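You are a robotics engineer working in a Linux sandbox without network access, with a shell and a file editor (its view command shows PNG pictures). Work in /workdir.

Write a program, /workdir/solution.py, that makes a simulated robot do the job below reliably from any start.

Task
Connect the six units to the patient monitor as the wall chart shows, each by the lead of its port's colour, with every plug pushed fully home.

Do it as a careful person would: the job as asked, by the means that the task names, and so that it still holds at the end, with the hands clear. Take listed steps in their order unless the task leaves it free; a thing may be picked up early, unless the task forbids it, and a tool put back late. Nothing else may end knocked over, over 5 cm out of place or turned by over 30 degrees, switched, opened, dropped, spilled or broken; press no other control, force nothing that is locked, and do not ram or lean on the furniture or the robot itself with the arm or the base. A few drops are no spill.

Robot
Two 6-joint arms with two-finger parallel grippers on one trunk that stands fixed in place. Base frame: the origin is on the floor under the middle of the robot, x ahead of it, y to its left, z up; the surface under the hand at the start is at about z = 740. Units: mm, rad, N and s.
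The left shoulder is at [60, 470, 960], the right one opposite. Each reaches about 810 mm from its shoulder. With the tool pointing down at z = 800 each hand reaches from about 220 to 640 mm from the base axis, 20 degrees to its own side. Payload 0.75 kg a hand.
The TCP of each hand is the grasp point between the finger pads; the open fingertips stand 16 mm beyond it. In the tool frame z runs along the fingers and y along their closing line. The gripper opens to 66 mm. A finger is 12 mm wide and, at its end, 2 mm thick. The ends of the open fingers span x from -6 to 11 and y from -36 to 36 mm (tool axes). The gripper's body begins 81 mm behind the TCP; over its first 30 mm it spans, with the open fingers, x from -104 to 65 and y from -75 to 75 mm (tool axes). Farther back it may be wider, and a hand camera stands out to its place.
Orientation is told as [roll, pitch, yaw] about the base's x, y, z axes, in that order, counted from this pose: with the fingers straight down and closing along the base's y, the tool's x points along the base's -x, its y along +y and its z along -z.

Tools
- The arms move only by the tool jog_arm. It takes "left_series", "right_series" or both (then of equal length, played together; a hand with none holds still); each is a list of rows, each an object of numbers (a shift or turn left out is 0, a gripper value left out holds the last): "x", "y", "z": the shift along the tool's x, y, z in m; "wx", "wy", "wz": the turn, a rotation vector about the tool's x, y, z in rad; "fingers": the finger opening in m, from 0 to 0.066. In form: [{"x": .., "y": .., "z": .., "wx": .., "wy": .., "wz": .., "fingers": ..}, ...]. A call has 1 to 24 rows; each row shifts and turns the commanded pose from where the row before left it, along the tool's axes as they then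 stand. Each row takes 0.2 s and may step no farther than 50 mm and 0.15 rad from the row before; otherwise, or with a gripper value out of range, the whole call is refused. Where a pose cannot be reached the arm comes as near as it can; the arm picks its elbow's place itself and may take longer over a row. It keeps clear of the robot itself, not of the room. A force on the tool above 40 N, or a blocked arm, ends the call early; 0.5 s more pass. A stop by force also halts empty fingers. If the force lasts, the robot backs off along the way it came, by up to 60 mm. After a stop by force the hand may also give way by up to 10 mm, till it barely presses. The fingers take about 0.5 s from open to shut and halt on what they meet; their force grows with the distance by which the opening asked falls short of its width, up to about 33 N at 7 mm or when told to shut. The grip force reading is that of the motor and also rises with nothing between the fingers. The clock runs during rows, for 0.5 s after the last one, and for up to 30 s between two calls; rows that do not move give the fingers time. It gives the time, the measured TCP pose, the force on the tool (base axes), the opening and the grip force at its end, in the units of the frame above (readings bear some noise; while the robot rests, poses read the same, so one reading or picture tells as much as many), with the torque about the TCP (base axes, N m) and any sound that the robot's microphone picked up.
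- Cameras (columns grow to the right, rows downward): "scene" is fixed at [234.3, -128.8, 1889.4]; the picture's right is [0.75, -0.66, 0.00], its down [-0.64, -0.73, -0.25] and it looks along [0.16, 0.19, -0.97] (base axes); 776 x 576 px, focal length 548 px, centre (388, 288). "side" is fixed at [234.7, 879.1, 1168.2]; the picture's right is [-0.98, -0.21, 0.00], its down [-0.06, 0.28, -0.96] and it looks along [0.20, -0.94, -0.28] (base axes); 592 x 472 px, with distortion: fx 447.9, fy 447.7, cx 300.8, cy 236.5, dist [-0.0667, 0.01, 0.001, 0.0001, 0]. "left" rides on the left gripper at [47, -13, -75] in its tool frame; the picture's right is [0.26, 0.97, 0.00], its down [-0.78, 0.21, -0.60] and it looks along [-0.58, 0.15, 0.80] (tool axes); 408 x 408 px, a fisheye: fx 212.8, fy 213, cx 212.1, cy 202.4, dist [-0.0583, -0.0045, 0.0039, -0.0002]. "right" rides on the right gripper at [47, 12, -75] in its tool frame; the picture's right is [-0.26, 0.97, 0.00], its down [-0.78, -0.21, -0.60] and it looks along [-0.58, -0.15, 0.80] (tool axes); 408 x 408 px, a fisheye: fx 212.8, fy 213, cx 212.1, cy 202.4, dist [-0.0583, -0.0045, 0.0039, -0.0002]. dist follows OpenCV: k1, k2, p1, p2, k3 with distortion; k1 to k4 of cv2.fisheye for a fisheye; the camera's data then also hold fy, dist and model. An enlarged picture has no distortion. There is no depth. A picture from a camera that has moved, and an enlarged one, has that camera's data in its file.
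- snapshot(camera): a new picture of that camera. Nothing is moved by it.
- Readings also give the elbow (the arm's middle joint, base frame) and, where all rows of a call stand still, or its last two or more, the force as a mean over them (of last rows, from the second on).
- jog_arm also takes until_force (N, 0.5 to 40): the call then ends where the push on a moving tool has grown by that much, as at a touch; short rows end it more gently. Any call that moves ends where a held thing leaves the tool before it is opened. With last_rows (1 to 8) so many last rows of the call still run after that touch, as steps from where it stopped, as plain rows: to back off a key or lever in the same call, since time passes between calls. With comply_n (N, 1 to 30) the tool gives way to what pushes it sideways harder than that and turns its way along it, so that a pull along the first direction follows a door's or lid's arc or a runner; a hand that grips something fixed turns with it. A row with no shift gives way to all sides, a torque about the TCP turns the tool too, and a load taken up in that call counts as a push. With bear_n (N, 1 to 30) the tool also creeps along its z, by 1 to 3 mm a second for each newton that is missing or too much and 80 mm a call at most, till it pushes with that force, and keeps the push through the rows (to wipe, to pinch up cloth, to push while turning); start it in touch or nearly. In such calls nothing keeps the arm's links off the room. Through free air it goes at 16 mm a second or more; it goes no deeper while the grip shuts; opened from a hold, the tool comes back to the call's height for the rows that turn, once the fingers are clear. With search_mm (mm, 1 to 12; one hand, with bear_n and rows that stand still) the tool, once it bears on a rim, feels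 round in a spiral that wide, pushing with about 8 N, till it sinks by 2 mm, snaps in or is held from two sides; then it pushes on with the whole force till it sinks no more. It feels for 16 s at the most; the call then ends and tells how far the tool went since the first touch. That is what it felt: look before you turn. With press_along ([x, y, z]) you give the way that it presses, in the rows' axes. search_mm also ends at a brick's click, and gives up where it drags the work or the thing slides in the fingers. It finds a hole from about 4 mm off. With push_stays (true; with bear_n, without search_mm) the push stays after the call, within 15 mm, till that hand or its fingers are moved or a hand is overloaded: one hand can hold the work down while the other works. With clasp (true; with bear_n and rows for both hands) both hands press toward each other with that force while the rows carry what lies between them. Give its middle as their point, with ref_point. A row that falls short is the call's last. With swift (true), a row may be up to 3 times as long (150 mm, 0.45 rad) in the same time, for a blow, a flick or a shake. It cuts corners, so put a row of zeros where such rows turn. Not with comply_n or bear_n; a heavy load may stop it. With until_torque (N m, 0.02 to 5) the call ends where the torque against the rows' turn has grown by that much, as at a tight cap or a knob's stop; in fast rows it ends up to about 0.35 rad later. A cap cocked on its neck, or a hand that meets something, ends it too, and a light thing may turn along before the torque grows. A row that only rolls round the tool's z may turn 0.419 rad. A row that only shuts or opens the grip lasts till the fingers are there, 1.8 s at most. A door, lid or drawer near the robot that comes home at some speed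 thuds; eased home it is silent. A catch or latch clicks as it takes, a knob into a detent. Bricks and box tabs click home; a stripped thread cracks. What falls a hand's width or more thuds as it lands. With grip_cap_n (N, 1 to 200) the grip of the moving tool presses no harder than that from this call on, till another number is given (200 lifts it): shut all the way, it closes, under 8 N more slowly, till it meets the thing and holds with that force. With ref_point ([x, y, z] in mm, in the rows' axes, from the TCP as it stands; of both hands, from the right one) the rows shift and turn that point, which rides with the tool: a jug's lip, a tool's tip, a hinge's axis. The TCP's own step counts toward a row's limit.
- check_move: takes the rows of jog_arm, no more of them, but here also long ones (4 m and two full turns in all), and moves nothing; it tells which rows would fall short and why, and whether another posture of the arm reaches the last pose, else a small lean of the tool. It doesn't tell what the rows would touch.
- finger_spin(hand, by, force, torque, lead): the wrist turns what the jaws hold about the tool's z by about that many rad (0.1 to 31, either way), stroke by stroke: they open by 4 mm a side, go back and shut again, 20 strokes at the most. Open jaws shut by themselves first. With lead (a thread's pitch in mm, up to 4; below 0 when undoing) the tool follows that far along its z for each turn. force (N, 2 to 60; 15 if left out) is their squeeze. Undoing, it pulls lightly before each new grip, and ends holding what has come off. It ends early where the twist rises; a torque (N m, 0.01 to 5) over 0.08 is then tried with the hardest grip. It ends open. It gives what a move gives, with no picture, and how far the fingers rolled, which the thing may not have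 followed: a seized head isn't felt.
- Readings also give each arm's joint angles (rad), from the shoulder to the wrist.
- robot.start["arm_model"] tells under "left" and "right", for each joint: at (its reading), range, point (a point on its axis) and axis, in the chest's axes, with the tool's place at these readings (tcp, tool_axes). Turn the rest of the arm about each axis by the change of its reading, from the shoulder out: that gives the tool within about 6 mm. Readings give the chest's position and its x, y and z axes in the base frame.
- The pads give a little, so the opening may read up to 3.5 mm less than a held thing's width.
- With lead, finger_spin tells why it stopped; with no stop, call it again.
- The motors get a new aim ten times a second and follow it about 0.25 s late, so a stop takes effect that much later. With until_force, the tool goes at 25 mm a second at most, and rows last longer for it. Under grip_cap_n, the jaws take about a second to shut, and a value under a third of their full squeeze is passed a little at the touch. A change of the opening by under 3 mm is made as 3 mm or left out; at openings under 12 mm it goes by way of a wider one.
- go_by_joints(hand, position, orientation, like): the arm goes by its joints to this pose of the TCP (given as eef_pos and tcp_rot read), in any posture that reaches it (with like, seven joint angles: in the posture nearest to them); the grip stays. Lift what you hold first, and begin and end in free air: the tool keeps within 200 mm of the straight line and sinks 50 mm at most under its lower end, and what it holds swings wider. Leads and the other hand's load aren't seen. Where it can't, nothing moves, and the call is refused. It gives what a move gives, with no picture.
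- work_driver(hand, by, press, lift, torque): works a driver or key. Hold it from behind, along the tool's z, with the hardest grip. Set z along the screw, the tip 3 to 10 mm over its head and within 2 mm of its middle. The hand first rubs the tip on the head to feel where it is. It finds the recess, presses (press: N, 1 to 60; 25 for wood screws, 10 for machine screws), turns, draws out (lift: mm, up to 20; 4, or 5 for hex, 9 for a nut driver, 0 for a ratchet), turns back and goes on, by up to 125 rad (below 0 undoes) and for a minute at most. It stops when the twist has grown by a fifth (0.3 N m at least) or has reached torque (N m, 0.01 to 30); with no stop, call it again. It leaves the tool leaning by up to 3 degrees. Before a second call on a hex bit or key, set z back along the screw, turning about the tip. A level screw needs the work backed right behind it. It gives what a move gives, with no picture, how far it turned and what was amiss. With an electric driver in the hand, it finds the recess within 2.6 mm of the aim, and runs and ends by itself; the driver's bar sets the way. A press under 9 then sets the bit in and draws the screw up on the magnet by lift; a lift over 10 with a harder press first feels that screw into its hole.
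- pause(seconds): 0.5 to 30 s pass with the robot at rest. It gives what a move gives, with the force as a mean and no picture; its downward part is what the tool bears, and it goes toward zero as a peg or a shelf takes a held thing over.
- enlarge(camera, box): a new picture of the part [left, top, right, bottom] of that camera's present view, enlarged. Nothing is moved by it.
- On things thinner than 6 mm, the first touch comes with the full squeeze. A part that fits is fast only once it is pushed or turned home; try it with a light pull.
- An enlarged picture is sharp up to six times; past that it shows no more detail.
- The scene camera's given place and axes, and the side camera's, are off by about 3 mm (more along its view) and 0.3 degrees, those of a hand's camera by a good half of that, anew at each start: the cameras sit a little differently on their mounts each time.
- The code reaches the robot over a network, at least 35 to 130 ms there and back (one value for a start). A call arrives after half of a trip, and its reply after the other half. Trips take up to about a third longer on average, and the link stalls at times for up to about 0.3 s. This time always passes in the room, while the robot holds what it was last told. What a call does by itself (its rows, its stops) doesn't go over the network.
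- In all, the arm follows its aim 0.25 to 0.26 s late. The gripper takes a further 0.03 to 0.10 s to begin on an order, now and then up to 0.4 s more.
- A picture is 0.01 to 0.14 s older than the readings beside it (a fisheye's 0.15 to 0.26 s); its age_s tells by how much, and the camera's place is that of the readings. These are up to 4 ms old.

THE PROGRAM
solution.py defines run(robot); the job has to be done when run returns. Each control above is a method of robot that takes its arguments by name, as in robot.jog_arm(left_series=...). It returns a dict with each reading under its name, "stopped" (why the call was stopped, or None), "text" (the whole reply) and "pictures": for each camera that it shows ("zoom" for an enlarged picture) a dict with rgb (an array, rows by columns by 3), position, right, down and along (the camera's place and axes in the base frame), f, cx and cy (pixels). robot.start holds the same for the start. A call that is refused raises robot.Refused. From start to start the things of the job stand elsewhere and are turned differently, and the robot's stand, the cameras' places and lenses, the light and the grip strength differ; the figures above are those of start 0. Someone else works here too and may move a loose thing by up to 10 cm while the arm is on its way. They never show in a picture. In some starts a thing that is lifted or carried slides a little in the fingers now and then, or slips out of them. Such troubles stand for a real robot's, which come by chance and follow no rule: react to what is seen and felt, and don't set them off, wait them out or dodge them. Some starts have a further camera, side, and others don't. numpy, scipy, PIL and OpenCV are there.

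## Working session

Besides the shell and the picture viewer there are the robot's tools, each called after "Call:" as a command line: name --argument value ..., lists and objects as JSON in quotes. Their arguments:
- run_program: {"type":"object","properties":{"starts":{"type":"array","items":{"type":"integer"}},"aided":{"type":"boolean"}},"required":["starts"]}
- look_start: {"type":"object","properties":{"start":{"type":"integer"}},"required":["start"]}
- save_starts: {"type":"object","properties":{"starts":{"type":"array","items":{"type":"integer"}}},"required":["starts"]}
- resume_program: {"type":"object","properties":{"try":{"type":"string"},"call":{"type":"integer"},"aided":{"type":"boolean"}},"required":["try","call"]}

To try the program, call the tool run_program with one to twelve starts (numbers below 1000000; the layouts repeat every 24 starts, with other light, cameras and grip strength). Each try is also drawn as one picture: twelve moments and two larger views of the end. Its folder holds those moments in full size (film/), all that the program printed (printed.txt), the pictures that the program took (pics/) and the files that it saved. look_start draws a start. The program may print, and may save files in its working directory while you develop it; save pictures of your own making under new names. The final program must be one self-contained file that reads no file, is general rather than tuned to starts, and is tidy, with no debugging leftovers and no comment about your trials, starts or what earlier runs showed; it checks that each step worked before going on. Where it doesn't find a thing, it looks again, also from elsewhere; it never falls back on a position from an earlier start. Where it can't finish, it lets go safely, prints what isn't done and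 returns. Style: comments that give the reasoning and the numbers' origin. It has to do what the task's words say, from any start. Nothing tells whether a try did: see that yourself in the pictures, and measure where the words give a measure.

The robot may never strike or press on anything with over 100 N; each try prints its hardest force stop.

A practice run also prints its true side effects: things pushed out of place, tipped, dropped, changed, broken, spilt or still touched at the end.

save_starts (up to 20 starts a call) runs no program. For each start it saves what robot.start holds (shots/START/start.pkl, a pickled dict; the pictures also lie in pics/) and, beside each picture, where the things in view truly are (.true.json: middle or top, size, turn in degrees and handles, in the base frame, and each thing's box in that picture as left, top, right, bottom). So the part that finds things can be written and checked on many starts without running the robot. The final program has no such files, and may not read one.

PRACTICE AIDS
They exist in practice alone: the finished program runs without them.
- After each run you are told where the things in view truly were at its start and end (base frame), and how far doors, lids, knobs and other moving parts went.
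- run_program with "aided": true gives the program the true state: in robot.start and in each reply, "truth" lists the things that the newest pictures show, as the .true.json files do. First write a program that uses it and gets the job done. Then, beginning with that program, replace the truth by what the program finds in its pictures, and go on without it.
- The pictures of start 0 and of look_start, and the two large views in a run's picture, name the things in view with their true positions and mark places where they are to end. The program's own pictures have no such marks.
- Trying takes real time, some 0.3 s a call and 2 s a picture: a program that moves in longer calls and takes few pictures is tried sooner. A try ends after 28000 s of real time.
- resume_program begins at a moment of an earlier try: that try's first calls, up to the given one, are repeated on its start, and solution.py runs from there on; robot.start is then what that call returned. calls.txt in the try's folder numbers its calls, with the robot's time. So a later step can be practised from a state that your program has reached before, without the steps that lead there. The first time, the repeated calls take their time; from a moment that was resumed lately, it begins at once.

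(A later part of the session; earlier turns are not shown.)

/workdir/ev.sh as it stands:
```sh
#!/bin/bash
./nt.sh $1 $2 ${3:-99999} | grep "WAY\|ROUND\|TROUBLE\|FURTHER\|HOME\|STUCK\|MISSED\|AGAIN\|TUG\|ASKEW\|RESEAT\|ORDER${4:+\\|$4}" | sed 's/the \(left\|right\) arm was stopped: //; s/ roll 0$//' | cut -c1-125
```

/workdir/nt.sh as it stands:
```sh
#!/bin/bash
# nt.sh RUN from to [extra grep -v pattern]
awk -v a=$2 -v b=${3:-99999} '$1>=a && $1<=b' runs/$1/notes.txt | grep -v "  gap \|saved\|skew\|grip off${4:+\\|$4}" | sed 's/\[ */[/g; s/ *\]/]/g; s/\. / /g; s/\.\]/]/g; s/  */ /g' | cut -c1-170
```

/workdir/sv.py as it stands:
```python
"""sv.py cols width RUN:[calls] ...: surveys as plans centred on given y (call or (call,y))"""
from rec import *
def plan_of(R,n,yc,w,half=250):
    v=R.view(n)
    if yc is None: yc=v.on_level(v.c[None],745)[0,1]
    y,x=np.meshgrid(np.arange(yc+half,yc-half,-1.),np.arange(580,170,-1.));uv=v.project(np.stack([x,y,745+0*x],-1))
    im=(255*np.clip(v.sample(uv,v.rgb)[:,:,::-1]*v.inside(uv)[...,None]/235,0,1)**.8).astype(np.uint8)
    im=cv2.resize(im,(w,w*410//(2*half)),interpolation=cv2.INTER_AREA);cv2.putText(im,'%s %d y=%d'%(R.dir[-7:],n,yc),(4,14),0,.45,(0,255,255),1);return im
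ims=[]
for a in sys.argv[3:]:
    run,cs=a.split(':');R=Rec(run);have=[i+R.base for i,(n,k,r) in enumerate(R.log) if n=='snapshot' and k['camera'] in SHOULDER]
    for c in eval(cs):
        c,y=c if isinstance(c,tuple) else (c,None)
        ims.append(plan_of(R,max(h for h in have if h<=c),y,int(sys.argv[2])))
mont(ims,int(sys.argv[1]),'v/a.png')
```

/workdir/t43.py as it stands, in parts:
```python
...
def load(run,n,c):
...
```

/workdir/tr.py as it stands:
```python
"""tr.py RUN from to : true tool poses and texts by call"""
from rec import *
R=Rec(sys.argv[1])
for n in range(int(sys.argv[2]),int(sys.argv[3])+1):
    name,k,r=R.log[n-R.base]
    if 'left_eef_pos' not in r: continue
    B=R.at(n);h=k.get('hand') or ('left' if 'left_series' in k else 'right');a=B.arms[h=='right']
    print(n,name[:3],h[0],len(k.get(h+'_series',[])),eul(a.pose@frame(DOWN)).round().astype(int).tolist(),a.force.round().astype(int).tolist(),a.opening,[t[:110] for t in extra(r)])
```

View /workdir/v/a.png

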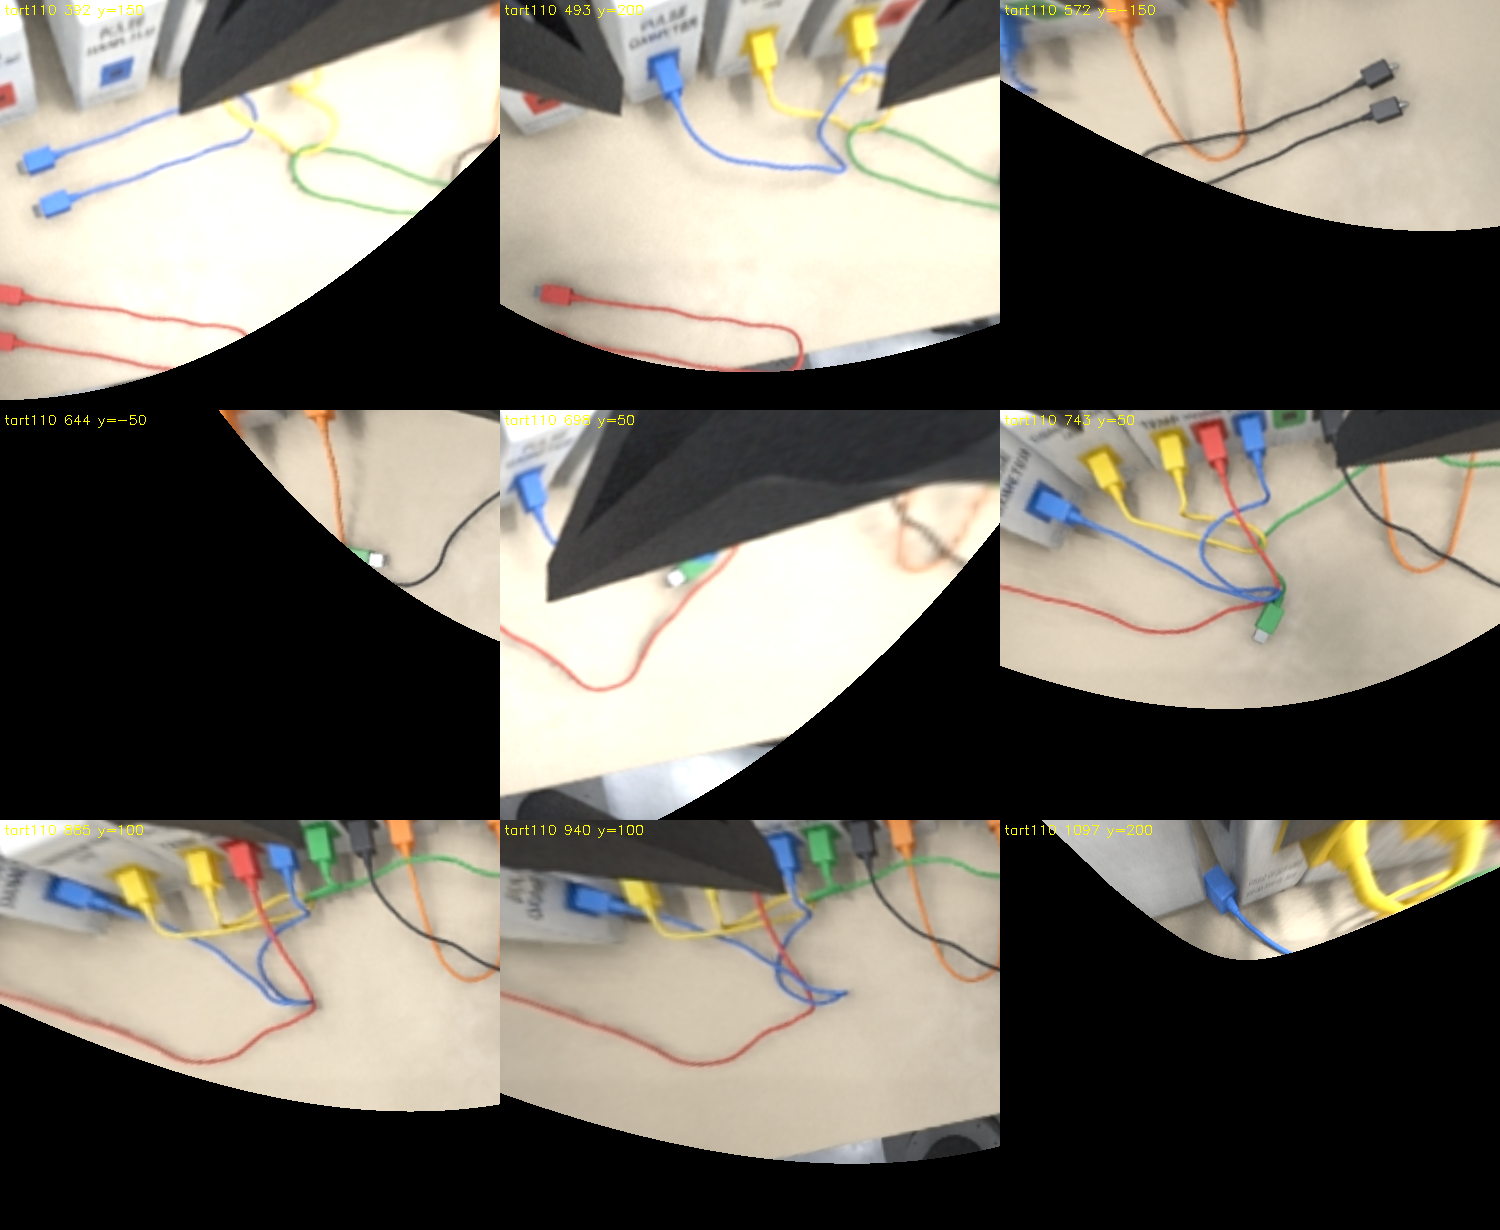

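```bash
cd /workdir && export OMP_NUM_THREADS=1; python3 pv.py 4 380 "042_start110:[822,824,826,830,832]" "042_start118:[54]" "042_start115:[(20,30)]"; sed -n 1,214p src/m2_vision.py
```

```text
from m1_geom import *

# ---------------------------------------------------------------- pictures
# A finger as two convex pieces in the tool frame, y counted outward from its pad.
FINGER = (np.array([[0, 0, 15], [10, 0, 15.5], [0, 2, 15], [10, 2, 15.5], [-21, 6, -54], [20, 5.5, -37],
                    [23, 20, -38], [-15, 20, -54], [20, 7, -60]]),
          np.array([[x, y, z] for y in (6.5, 34)
                    for x, z in ((20, -37), (28, -43), (32, -54), (28, -81), (-20, -81), (-20, -56))]))
FINGER_PLANES = [ConvexHull(piece).equations for piece in FINGER]
# Hue of each lead in degrees, and how far light and camera may shift it.
HUE = {'red': (4, 11), 'orange': (24, 10), 'yellow': (48, 12), 'green': (125, 35), 'blue': (219, 22)}
WHITE = np.array([1.03, 1, .95])  # the tint of the monitor's face that these hues go with


def camera_pose(picture):
    axes = np.c_[picture['right'], picture['down'], picture['along']]
    return frame(Rotation.from_matrix(axes).as_matrix(), picture['position'])


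class View:
    """A hand camera's picture, placed by the arm's joints and calibration rather than by the given pose."""

    def __init__(self, picture, arm):
        self.arm, self.readings, self.opening = arm, arm.readings.copy(), arm.opening
        self.rgb = np.float32(np.minimum(picture['rgb'] * arm.gains, 255 * arm.gains.min()))  # glare stays white
        self.size = np.array(self.rgb.shape[1::-1])
        self.f = np.array([picture['f'], picture.get('fy', picture['f'])])
        self.c = np.array([picture['cx'], picture['cy']])
        self.k = picture['dist'] if picture.get('model') == 'fisheye' else None
        self.place()

    def place(self):
        self.tool = forward(self.arm.hand, self.readings + self.arm.offsets)
        self.pose = self.tool @ self.arm.mount
        self.eye = self.pose[:3, 3]

    def bend(self, angle):
        return np.polyval([*self.k[::-1], 1], np.minimum(angle, 1.4) ** 2)

    def project(self, P):
        X = (P - self.eye) @ self.pose[:3, :3]
        if self.k is None:
            return X[..., :2] / np.maximum(X[..., 2:], 1e-3) * self.f + self.c
        angle = np.arctan2(norm(X[..., :2]), X[..., 2])
        return unit(X[..., :2]) * (angle * self.bend(angle))[..., None] * self.f + self.c

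    def rays(self, uv):
        m = (uv - self.c) / self.f
        z = np.ones_like(m[..., :1])
        if self.k is not None:
            angle = radius = norm(m)[..., None]
            for _ in range(6):
                angle = radius / self.bend(angle)
            m, z = unit(m) * np.sin(angle), np.cos(angle)
        return unit(np.concatenate([m, z], -1)) @ self.pose[:3, :3].T

    def on_level(self, uv, z):
        d = self.rays(uv)
        return self.eye + d * (z - self.eye[2]) / np.minimum(d[..., 2:], -1e-3)

    def inside(self, uv, margin=0):
        """Within the picture and within the lens's circle, which ends 1 rad off the axis."""
        radius = norm((uv - self.c) / self.f)
        return ((uv >= margin) & (uv <= self.size - 1 - margin)).all(-1) & (radius < (1.5 if self.k is None else .93))

    def behind_fingers(self, uv, margin=2.5):
        d = self.rays(uv) @ self.tool[:3, :3]
        hit = np.zeros(d.shape[:-1], bool)
        for side, planes in itertools.product((-1, 1), FINGER_PLANES):
            eye = self.arm.mount[:3, 3] * [1, side, 1] - [0, self.opening / 2, 0]
            rate = (d * [1, side, 1]) @ planes[:, :3].T
            t = (margin - planes[:, :3] @ eye - planes[:, 3]) / np.where(np.abs(rate) < 1e-9, 1e-9, rate)
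            hit |= np.where(rate < 0, t, 0).max(-1) < np.where(rate > 0, t, 1e9).min(-1)
        return hit

    def sample(self, uv, image):
        flat = np.clip(uv, -9, 9999).astype(np.float32).reshape(-1, uv.shape[-2], 2)
        values = np.concatenate([cv2.remap(image, part, None, cv2.INTER_LINEAR, borderMode=cv2.BORDER_REPLICATE)
                                 for part in np.array_split(flat, len(flat) // 30000 + 1)])
        return values.reshape(uv.shape[:-1] + image.shape[2:])

    def balance(self, P, share):
        """Takes a share of the camera's colour cast out of this and all later views; P are mostly white points."""
        uv = self.project(P)
        whites = self.sample(uv, self.rgb)[self.inside(uv) & ~self.behind_fingers(uv)]
        if len(whites) > len(P) / 2:
            cast = (np.median(whites, 0) + 1) / WHITE
            change = (cast.mean() / cast) ** share
            self.arm.gains, self.rgb = self.arm.gains * change, self.rgb * np.float32(change)

    def cover(self, P, colour, black=.5):
        """How far each point is seen in a lead's colour. Against the table, which fills most views, black is half as
        bright; a glossy top two thirds."""
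        rgb = self.sample(self.project(P), self.rgb)
        if colour == 'black':
            return ramp(rgb.max(-1) / np.percentile(self.rgb.max(-1), 70), black, black - .15) * pale(rgb)
        return likeness(rgb, colour)

    def clutter(self, P, own=None):
        """How far any lead covers each point. The own lead, which is about to move, counts less, and a point out of
        sight counts a little."""
        uv = self.project(P)
        covered = np.max([self.cover(P, colour) * (.3 if colour == own else 1) for colour in COLOURS], 0)
        return np.where(self.inside(uv) & ~self.behind_fingers(uv), covered, .05)


def ramp(x, low, high):
    return np.clip((x - low) / (high - low), 0, 1)


def likeness(rgb, colour):
    hsv = cv2.cvtColor(np.ascontiguousarray(rgb, np.float32).reshape(-1, 1, 3), cv2.COLOR_RGB2HSV).reshape(rgb.shape)
    hue, width = HUE[colour]
    off = np.abs((hsv[..., 0] - hue + 180) % 360 - 180) / width
    saturation = hsv[..., 1] * hsv[..., 2] / (hsv[..., 2] + 12)  # grain makes dark pixels look saturated
    least = .38 if colour in ('orange', 'yellow') else .25       # the table is a pale tint of these two
    return ramp(off, 1.3, .7) * ramp(saturation, least, least + .18)


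def pale(rgb):
    return ramp(np.ptp(rgb, axis=-1) / (rgb.max(-1) + 10), .35, .25)


def darker(a, b):
    return ramp(np.log((b.mean(-1) + 8) / (a.mean(-1) + 8)), 0, .45)


def dark_edge(inner, outer):
    return darker(inner, outer) * pale(outer)


def plate_edge(colour):
    if colour == 'black':  # the other plates are dark too, but their channels differ by over 0.3 of the face's white
        return lambda inner, outer: dark_edge(inner, outer) * ramp(np.ptp(inner, axis=-1) / (outer.mean(-1) + 5), .25, .16)
    return lambda inner, outer: (ramp(likeness(inner, colour) - likeness(outer, colour), 0, 1) * pale(outer)
                                 * (outer.mean(-1) > inner.min(-1)))


def plug_edge(colour, faint=False):
    """With faint, any step in brightness counts in part: a held plug is seen against plates of its own colour and
    pads that mirror it, and a black one's glossy top is lighter than the screen."""
    def score(inner, outer):
        step = .6 * ramp(norm(np.log((inner + 20) / (outer + 20))), .05, .25) if faint else 0
        if colour == 'black':
            clear = np.maximum(darker(inner, outer), 1 - pale(outer))
            return np.maximum(clear, step) * pale(inner) * ramp(inner.mean(-1), 150, 110)
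        own = likeness(inner, colour)
        return np.maximum(own - likeness(outer, colour), step * own)
    return score


# ---------------------------------------------------------------- outlines
# An outline is an array of edge points, each with its place, its direction and the way out of the thing.
def stretch(a, b, out, n):
    a, b = np.array(a, float), np.array(b, float)
    s = (np.arange(n)[:, None] + .5) / n
    return np.hstack([a + s * (b - a), np.tile(unit(b - a), (n, 1)), np.tile(out, (n, 1))])


def rectangle(y, z, width, height, corner, n=16):
    a, b = width / 2, height / 2
    return np.vstack([stretch([0, y - a + corner, z + s * b], [0, y + a - corner, z + s * b], [0, 0, s], n)
                      for s in (-1, 1)] +
                     [stretch([0, y + s * a, z - b + corner], [0, y + s * a, z + b - corner], [0, s, 0], n)
                      for s in (-1, 1)])


def circle(middle, axis, radius, step):
    angles, across = np.arange(0, 2 * np.pi, step / radius)[:, None], unit(np.cross(axis, [.1, 1, .2]))
    out = np.cos(angles) * across + np.sin(angles) * np.cross(axis, across)
    return np.hstack([middle + radius * out, np.cross(axis, out), out])


def crosses_box(eye, P, centre, half):
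    """How far along the sight lines from eye (0) through P (1) they enter a box; inf where they miss it."""
    d = P - eye
    d = np.where(np.abs(d) < 1e-9, 1e-9, d)
    a, b = (np.subtract(centre, half) - eye) / d, (np.add(centre, half) - eye) / d
    enter, leave = np.minimum(a, b).max(-1), np.maximum(a, b).min(-1)
    return np.where((enter < leave) & (leave > 0), enter, np.inf)


def body_outline(eye, grazing, rounding=2., step=.8):
    """The silhouette of a plug's body, without the edges of faces that are seen at under grazing rad."""
    parts, inner, e = [], BODY - rounding, np.eye(3)
    for i, sj, sk, side in itertools.product(range(3), (-1, 1), (-1, 1), (-1, 1)):
        j, k = (i + 1) % 3, (i + 2) % 3
        middle = sj * inner[j] * e[j] + sk * inner[k] * e[k]
        v = (eye - middle) * (1 - e[i])
        c = min(rounding / norm(v), 1)
        n = c * unit(v) + side * np.sqrt(1 - c * c) * np.cross(e[i], unit(v))
        facing = max(sj * (eye - middle)[j], sk * (eye - middle)[k]) - rounding
        if n[j] * sj > 0 and n[k] * sk > 0 and facing > grazing * norm(eye - middle):
            parts.append(stretch(middle + rounding * n - inner[i] * e[i], middle + rounding * n + inner[i] * e[i],
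                                 n, int(2 * inner[i] / step)))
    for corner in itertools.product((-1, 1), repeat=3):
        ring = circle(inner * corner, unit(eye - inner * corner), rounding, step)
        parts.append(ring[(ring[:, 6:] * corner > 0).all(1)])
    return np.vstack(parts)


def relief_outline(eye, wide=4.5, narrow=2.8):
    v = eye * [0, 1, 1]
    c = (wide + (wide - narrow) / RELIEF * (eye[0] + BODY[0])) / norm(v)
    if abs(c) >= 1:
        return np.zeros((0, 9))
    normals = [c * unit(v) + s * np.sqrt(1 - c * c) * np.cross([1, 0, 0], unit(v)) for s in (-1, 1)]
    return np.vstack([stretch(wide * n - [BODY[0], 0, 0], narrow * n - [BODY[0] + RELIEF, 0, 0], n, 14)
                      for n in normals])


def plug_model(colour, held=False, grazing=.156):
    """Glossy faces mirror the background where they are seen at under 9 degrees, which shifts their edges.
    A held plug is seen from behind, so its cone lies before the body, and is near enough to show against it."""
```

View /workdir/v/a.png

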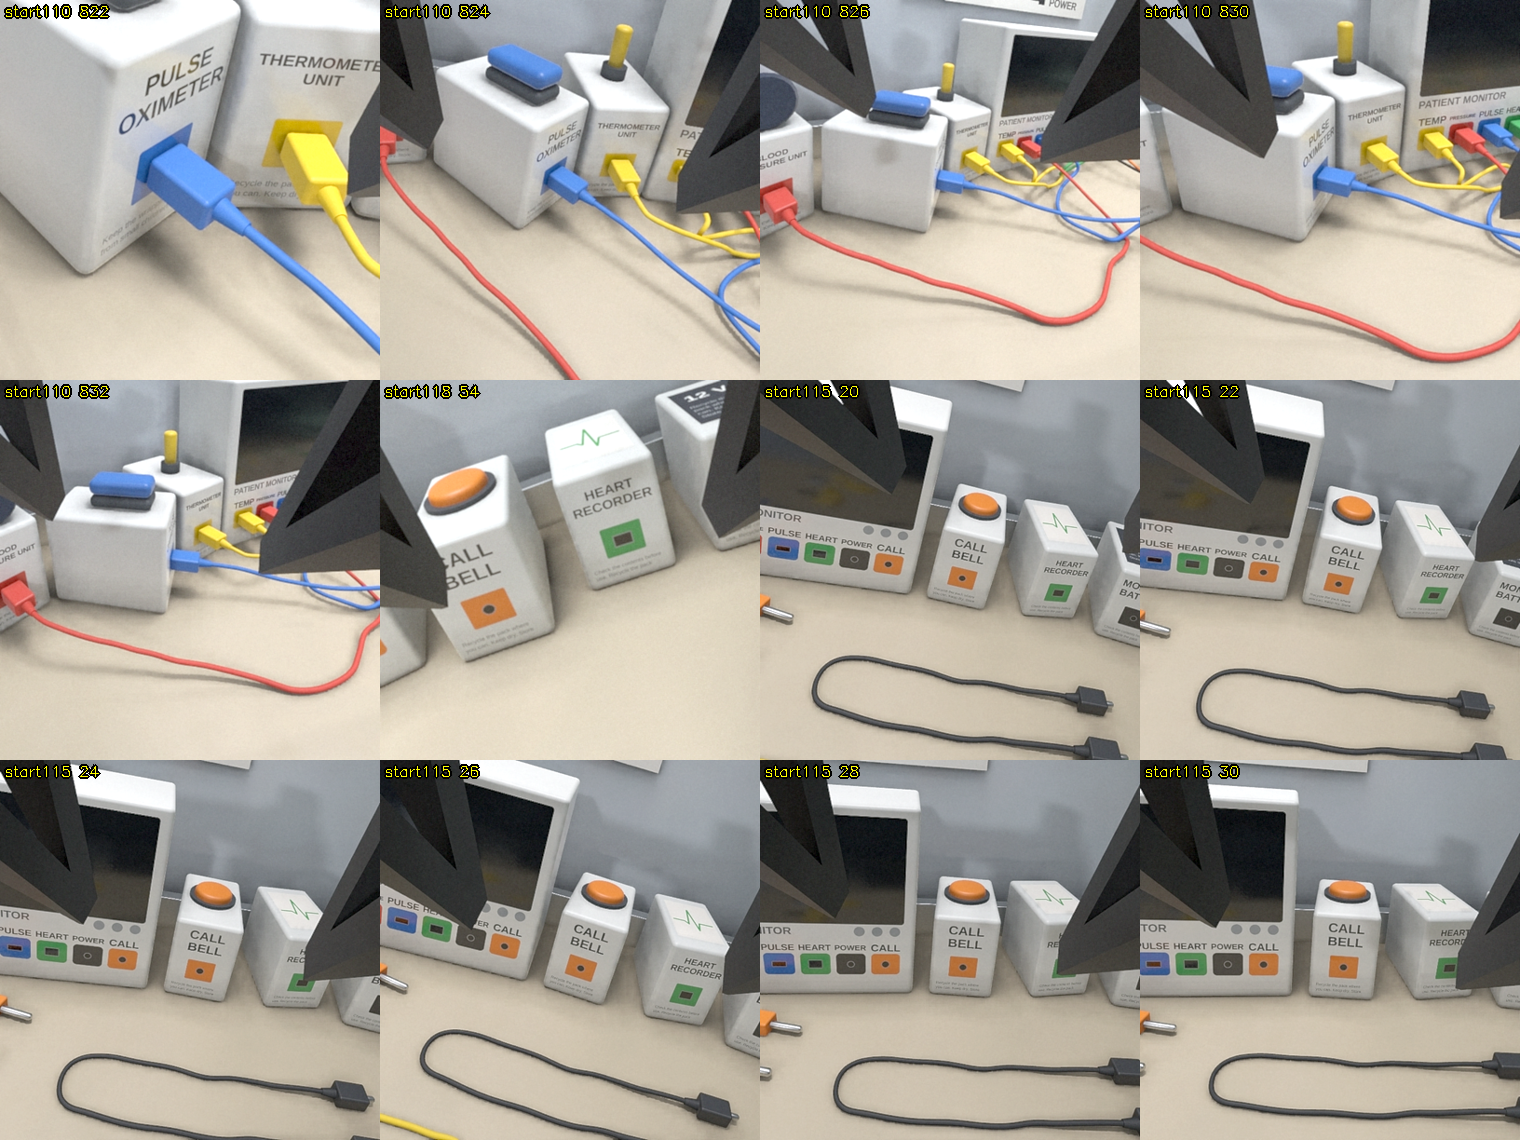

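```bash
cd /workdir && export OMP_NUM_THREADS=1; python3 t43.py "[('042_start110',644,'green')]"; ./ev.sh 042_start108 250 440 "fit yellow"; ./ev.sh 042_start97 300 400; ./nt.sh 042_start118 355 392 "  fit\| port"; python3 tr.py 042_start118 363 366 | cut -c1-200; python3 - <<'E'
import pickle
L=pickle.load(open('runs/042_start118/log.pkl','rb'));print([l[:250] for l in L[365][2]['text'].split('\n') if not l.startswith(('left_','right_','chest'))])
L=pickle.load(open('runs/041_start89/log.pkl','rb'));print([l[:250] for l in L[336][2]['text'].split('\n') if not l.startswith(('left_','right_','chest'))])
E
python3 sv.py 3 500 "042_start108:[(262,50),(318,50),(322,0),(345,50)]" "042_start110:[(311,50),(339,50)]"
```

```text
042_start110 644 green hooked True
   green [-149. -160. -108.]  ['right'] right [20, 0, 0, 6] [-119, -460, -88] pivot 2s
255 HOME orange monitor [31.4 -1 0.3]
265 fit yellow 68 0.94 [296, 21, 746, 0, 0, 104]
271 fit yellow 50 0.98 [250, 12, 744, 3, -2, 103]
271 ROUND yellow monitor [296 21 746 0 -0 104] left [0 0 0 6] [381 64 44] pivot
286 RESEAT
316 HOME yellow monitor [31.6 0.9 -0.2]
336 TROUBLE no loose yellow plug was found
361 TROUBLE no loose yellow plug was found
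377 TUG yellow [165 64 746 0 0 0] [215 70 746 0 0 0] left [20 1 0 2] [382 33 746 0 0 0]
404 fit yellow 133 0.93 [275, 58, 747, -1, -1, 149]
404 ROUND yellow yellow [275 58 747 -1 -1 149] left [20 0 0 6] [385 134 -51] pivot
325 HOME yellow yellow [32.2 1.6 -1.6]
334 ROUND black monitor [425 -240 748 -2 1 -100] right [0 0 20 6] [423 -240 -60] pivot
338 TROUBLE the right arm cannot follow a line
355 ROUND black monitor [422 -241 752 1 3 -99] right [30 0 20 6] [422 -241 -59] pivot
388 HOME black monitor [11.5 0.7 -0.2]
396 WAY black black [379 -229 748 -2 -2 -83] right [45 0 0 1] 
355 WAY green monitor [401 -138 747 1 3 -86] left [45 0 0 1] 
358 standoff 95 0.98 [2.4 0.8 0.5 -1.7 -3.6 -1.6] [402 -141 747 -1 -0 -88]
358 beside 0.2
360 near 124 0.98 [-1 0.3 1.4 1.3 1.5 0.4] [402.6 -139.7 748.4 0.1 0.5 -87.6]
363 shut 17.0 of 18.0 1
365 TROUBLE the left arm was stopped: out of reach
392 WAY green monitor [383 53 748 -0 0 -13] left [45 0 0 1] 
363 jog l 4 [402, -136, 760, 0, -44, -88] [-6, 8, 5] 17.0 []
364 jog l 5 [400, -133, 793, -1, -43, -87] [10, -14, -7] 17.0 []
365 jog l 24 [443, 45, 824, -3, -45, -44] [7, -5, -7] 17.0 []
366 go_ l 0 [444, 44, 825, -3, -45, -44] [1, -2, -2] 17.0 []
['time: 518.7', "left joints allow a turn about the tool's z of: [4.712, -2.793]", 'stops so far: 2, the hardest at 40 N']
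['time: 510.6', "right hand out of reach, approached as far as the arm can: row 9 (row 9: the arm can't take that pose from this posture; short by 13.0 mm and 0.07 rad)", "right joints allow a turn about the tool's z of: [5.236, -4.189]"]
```

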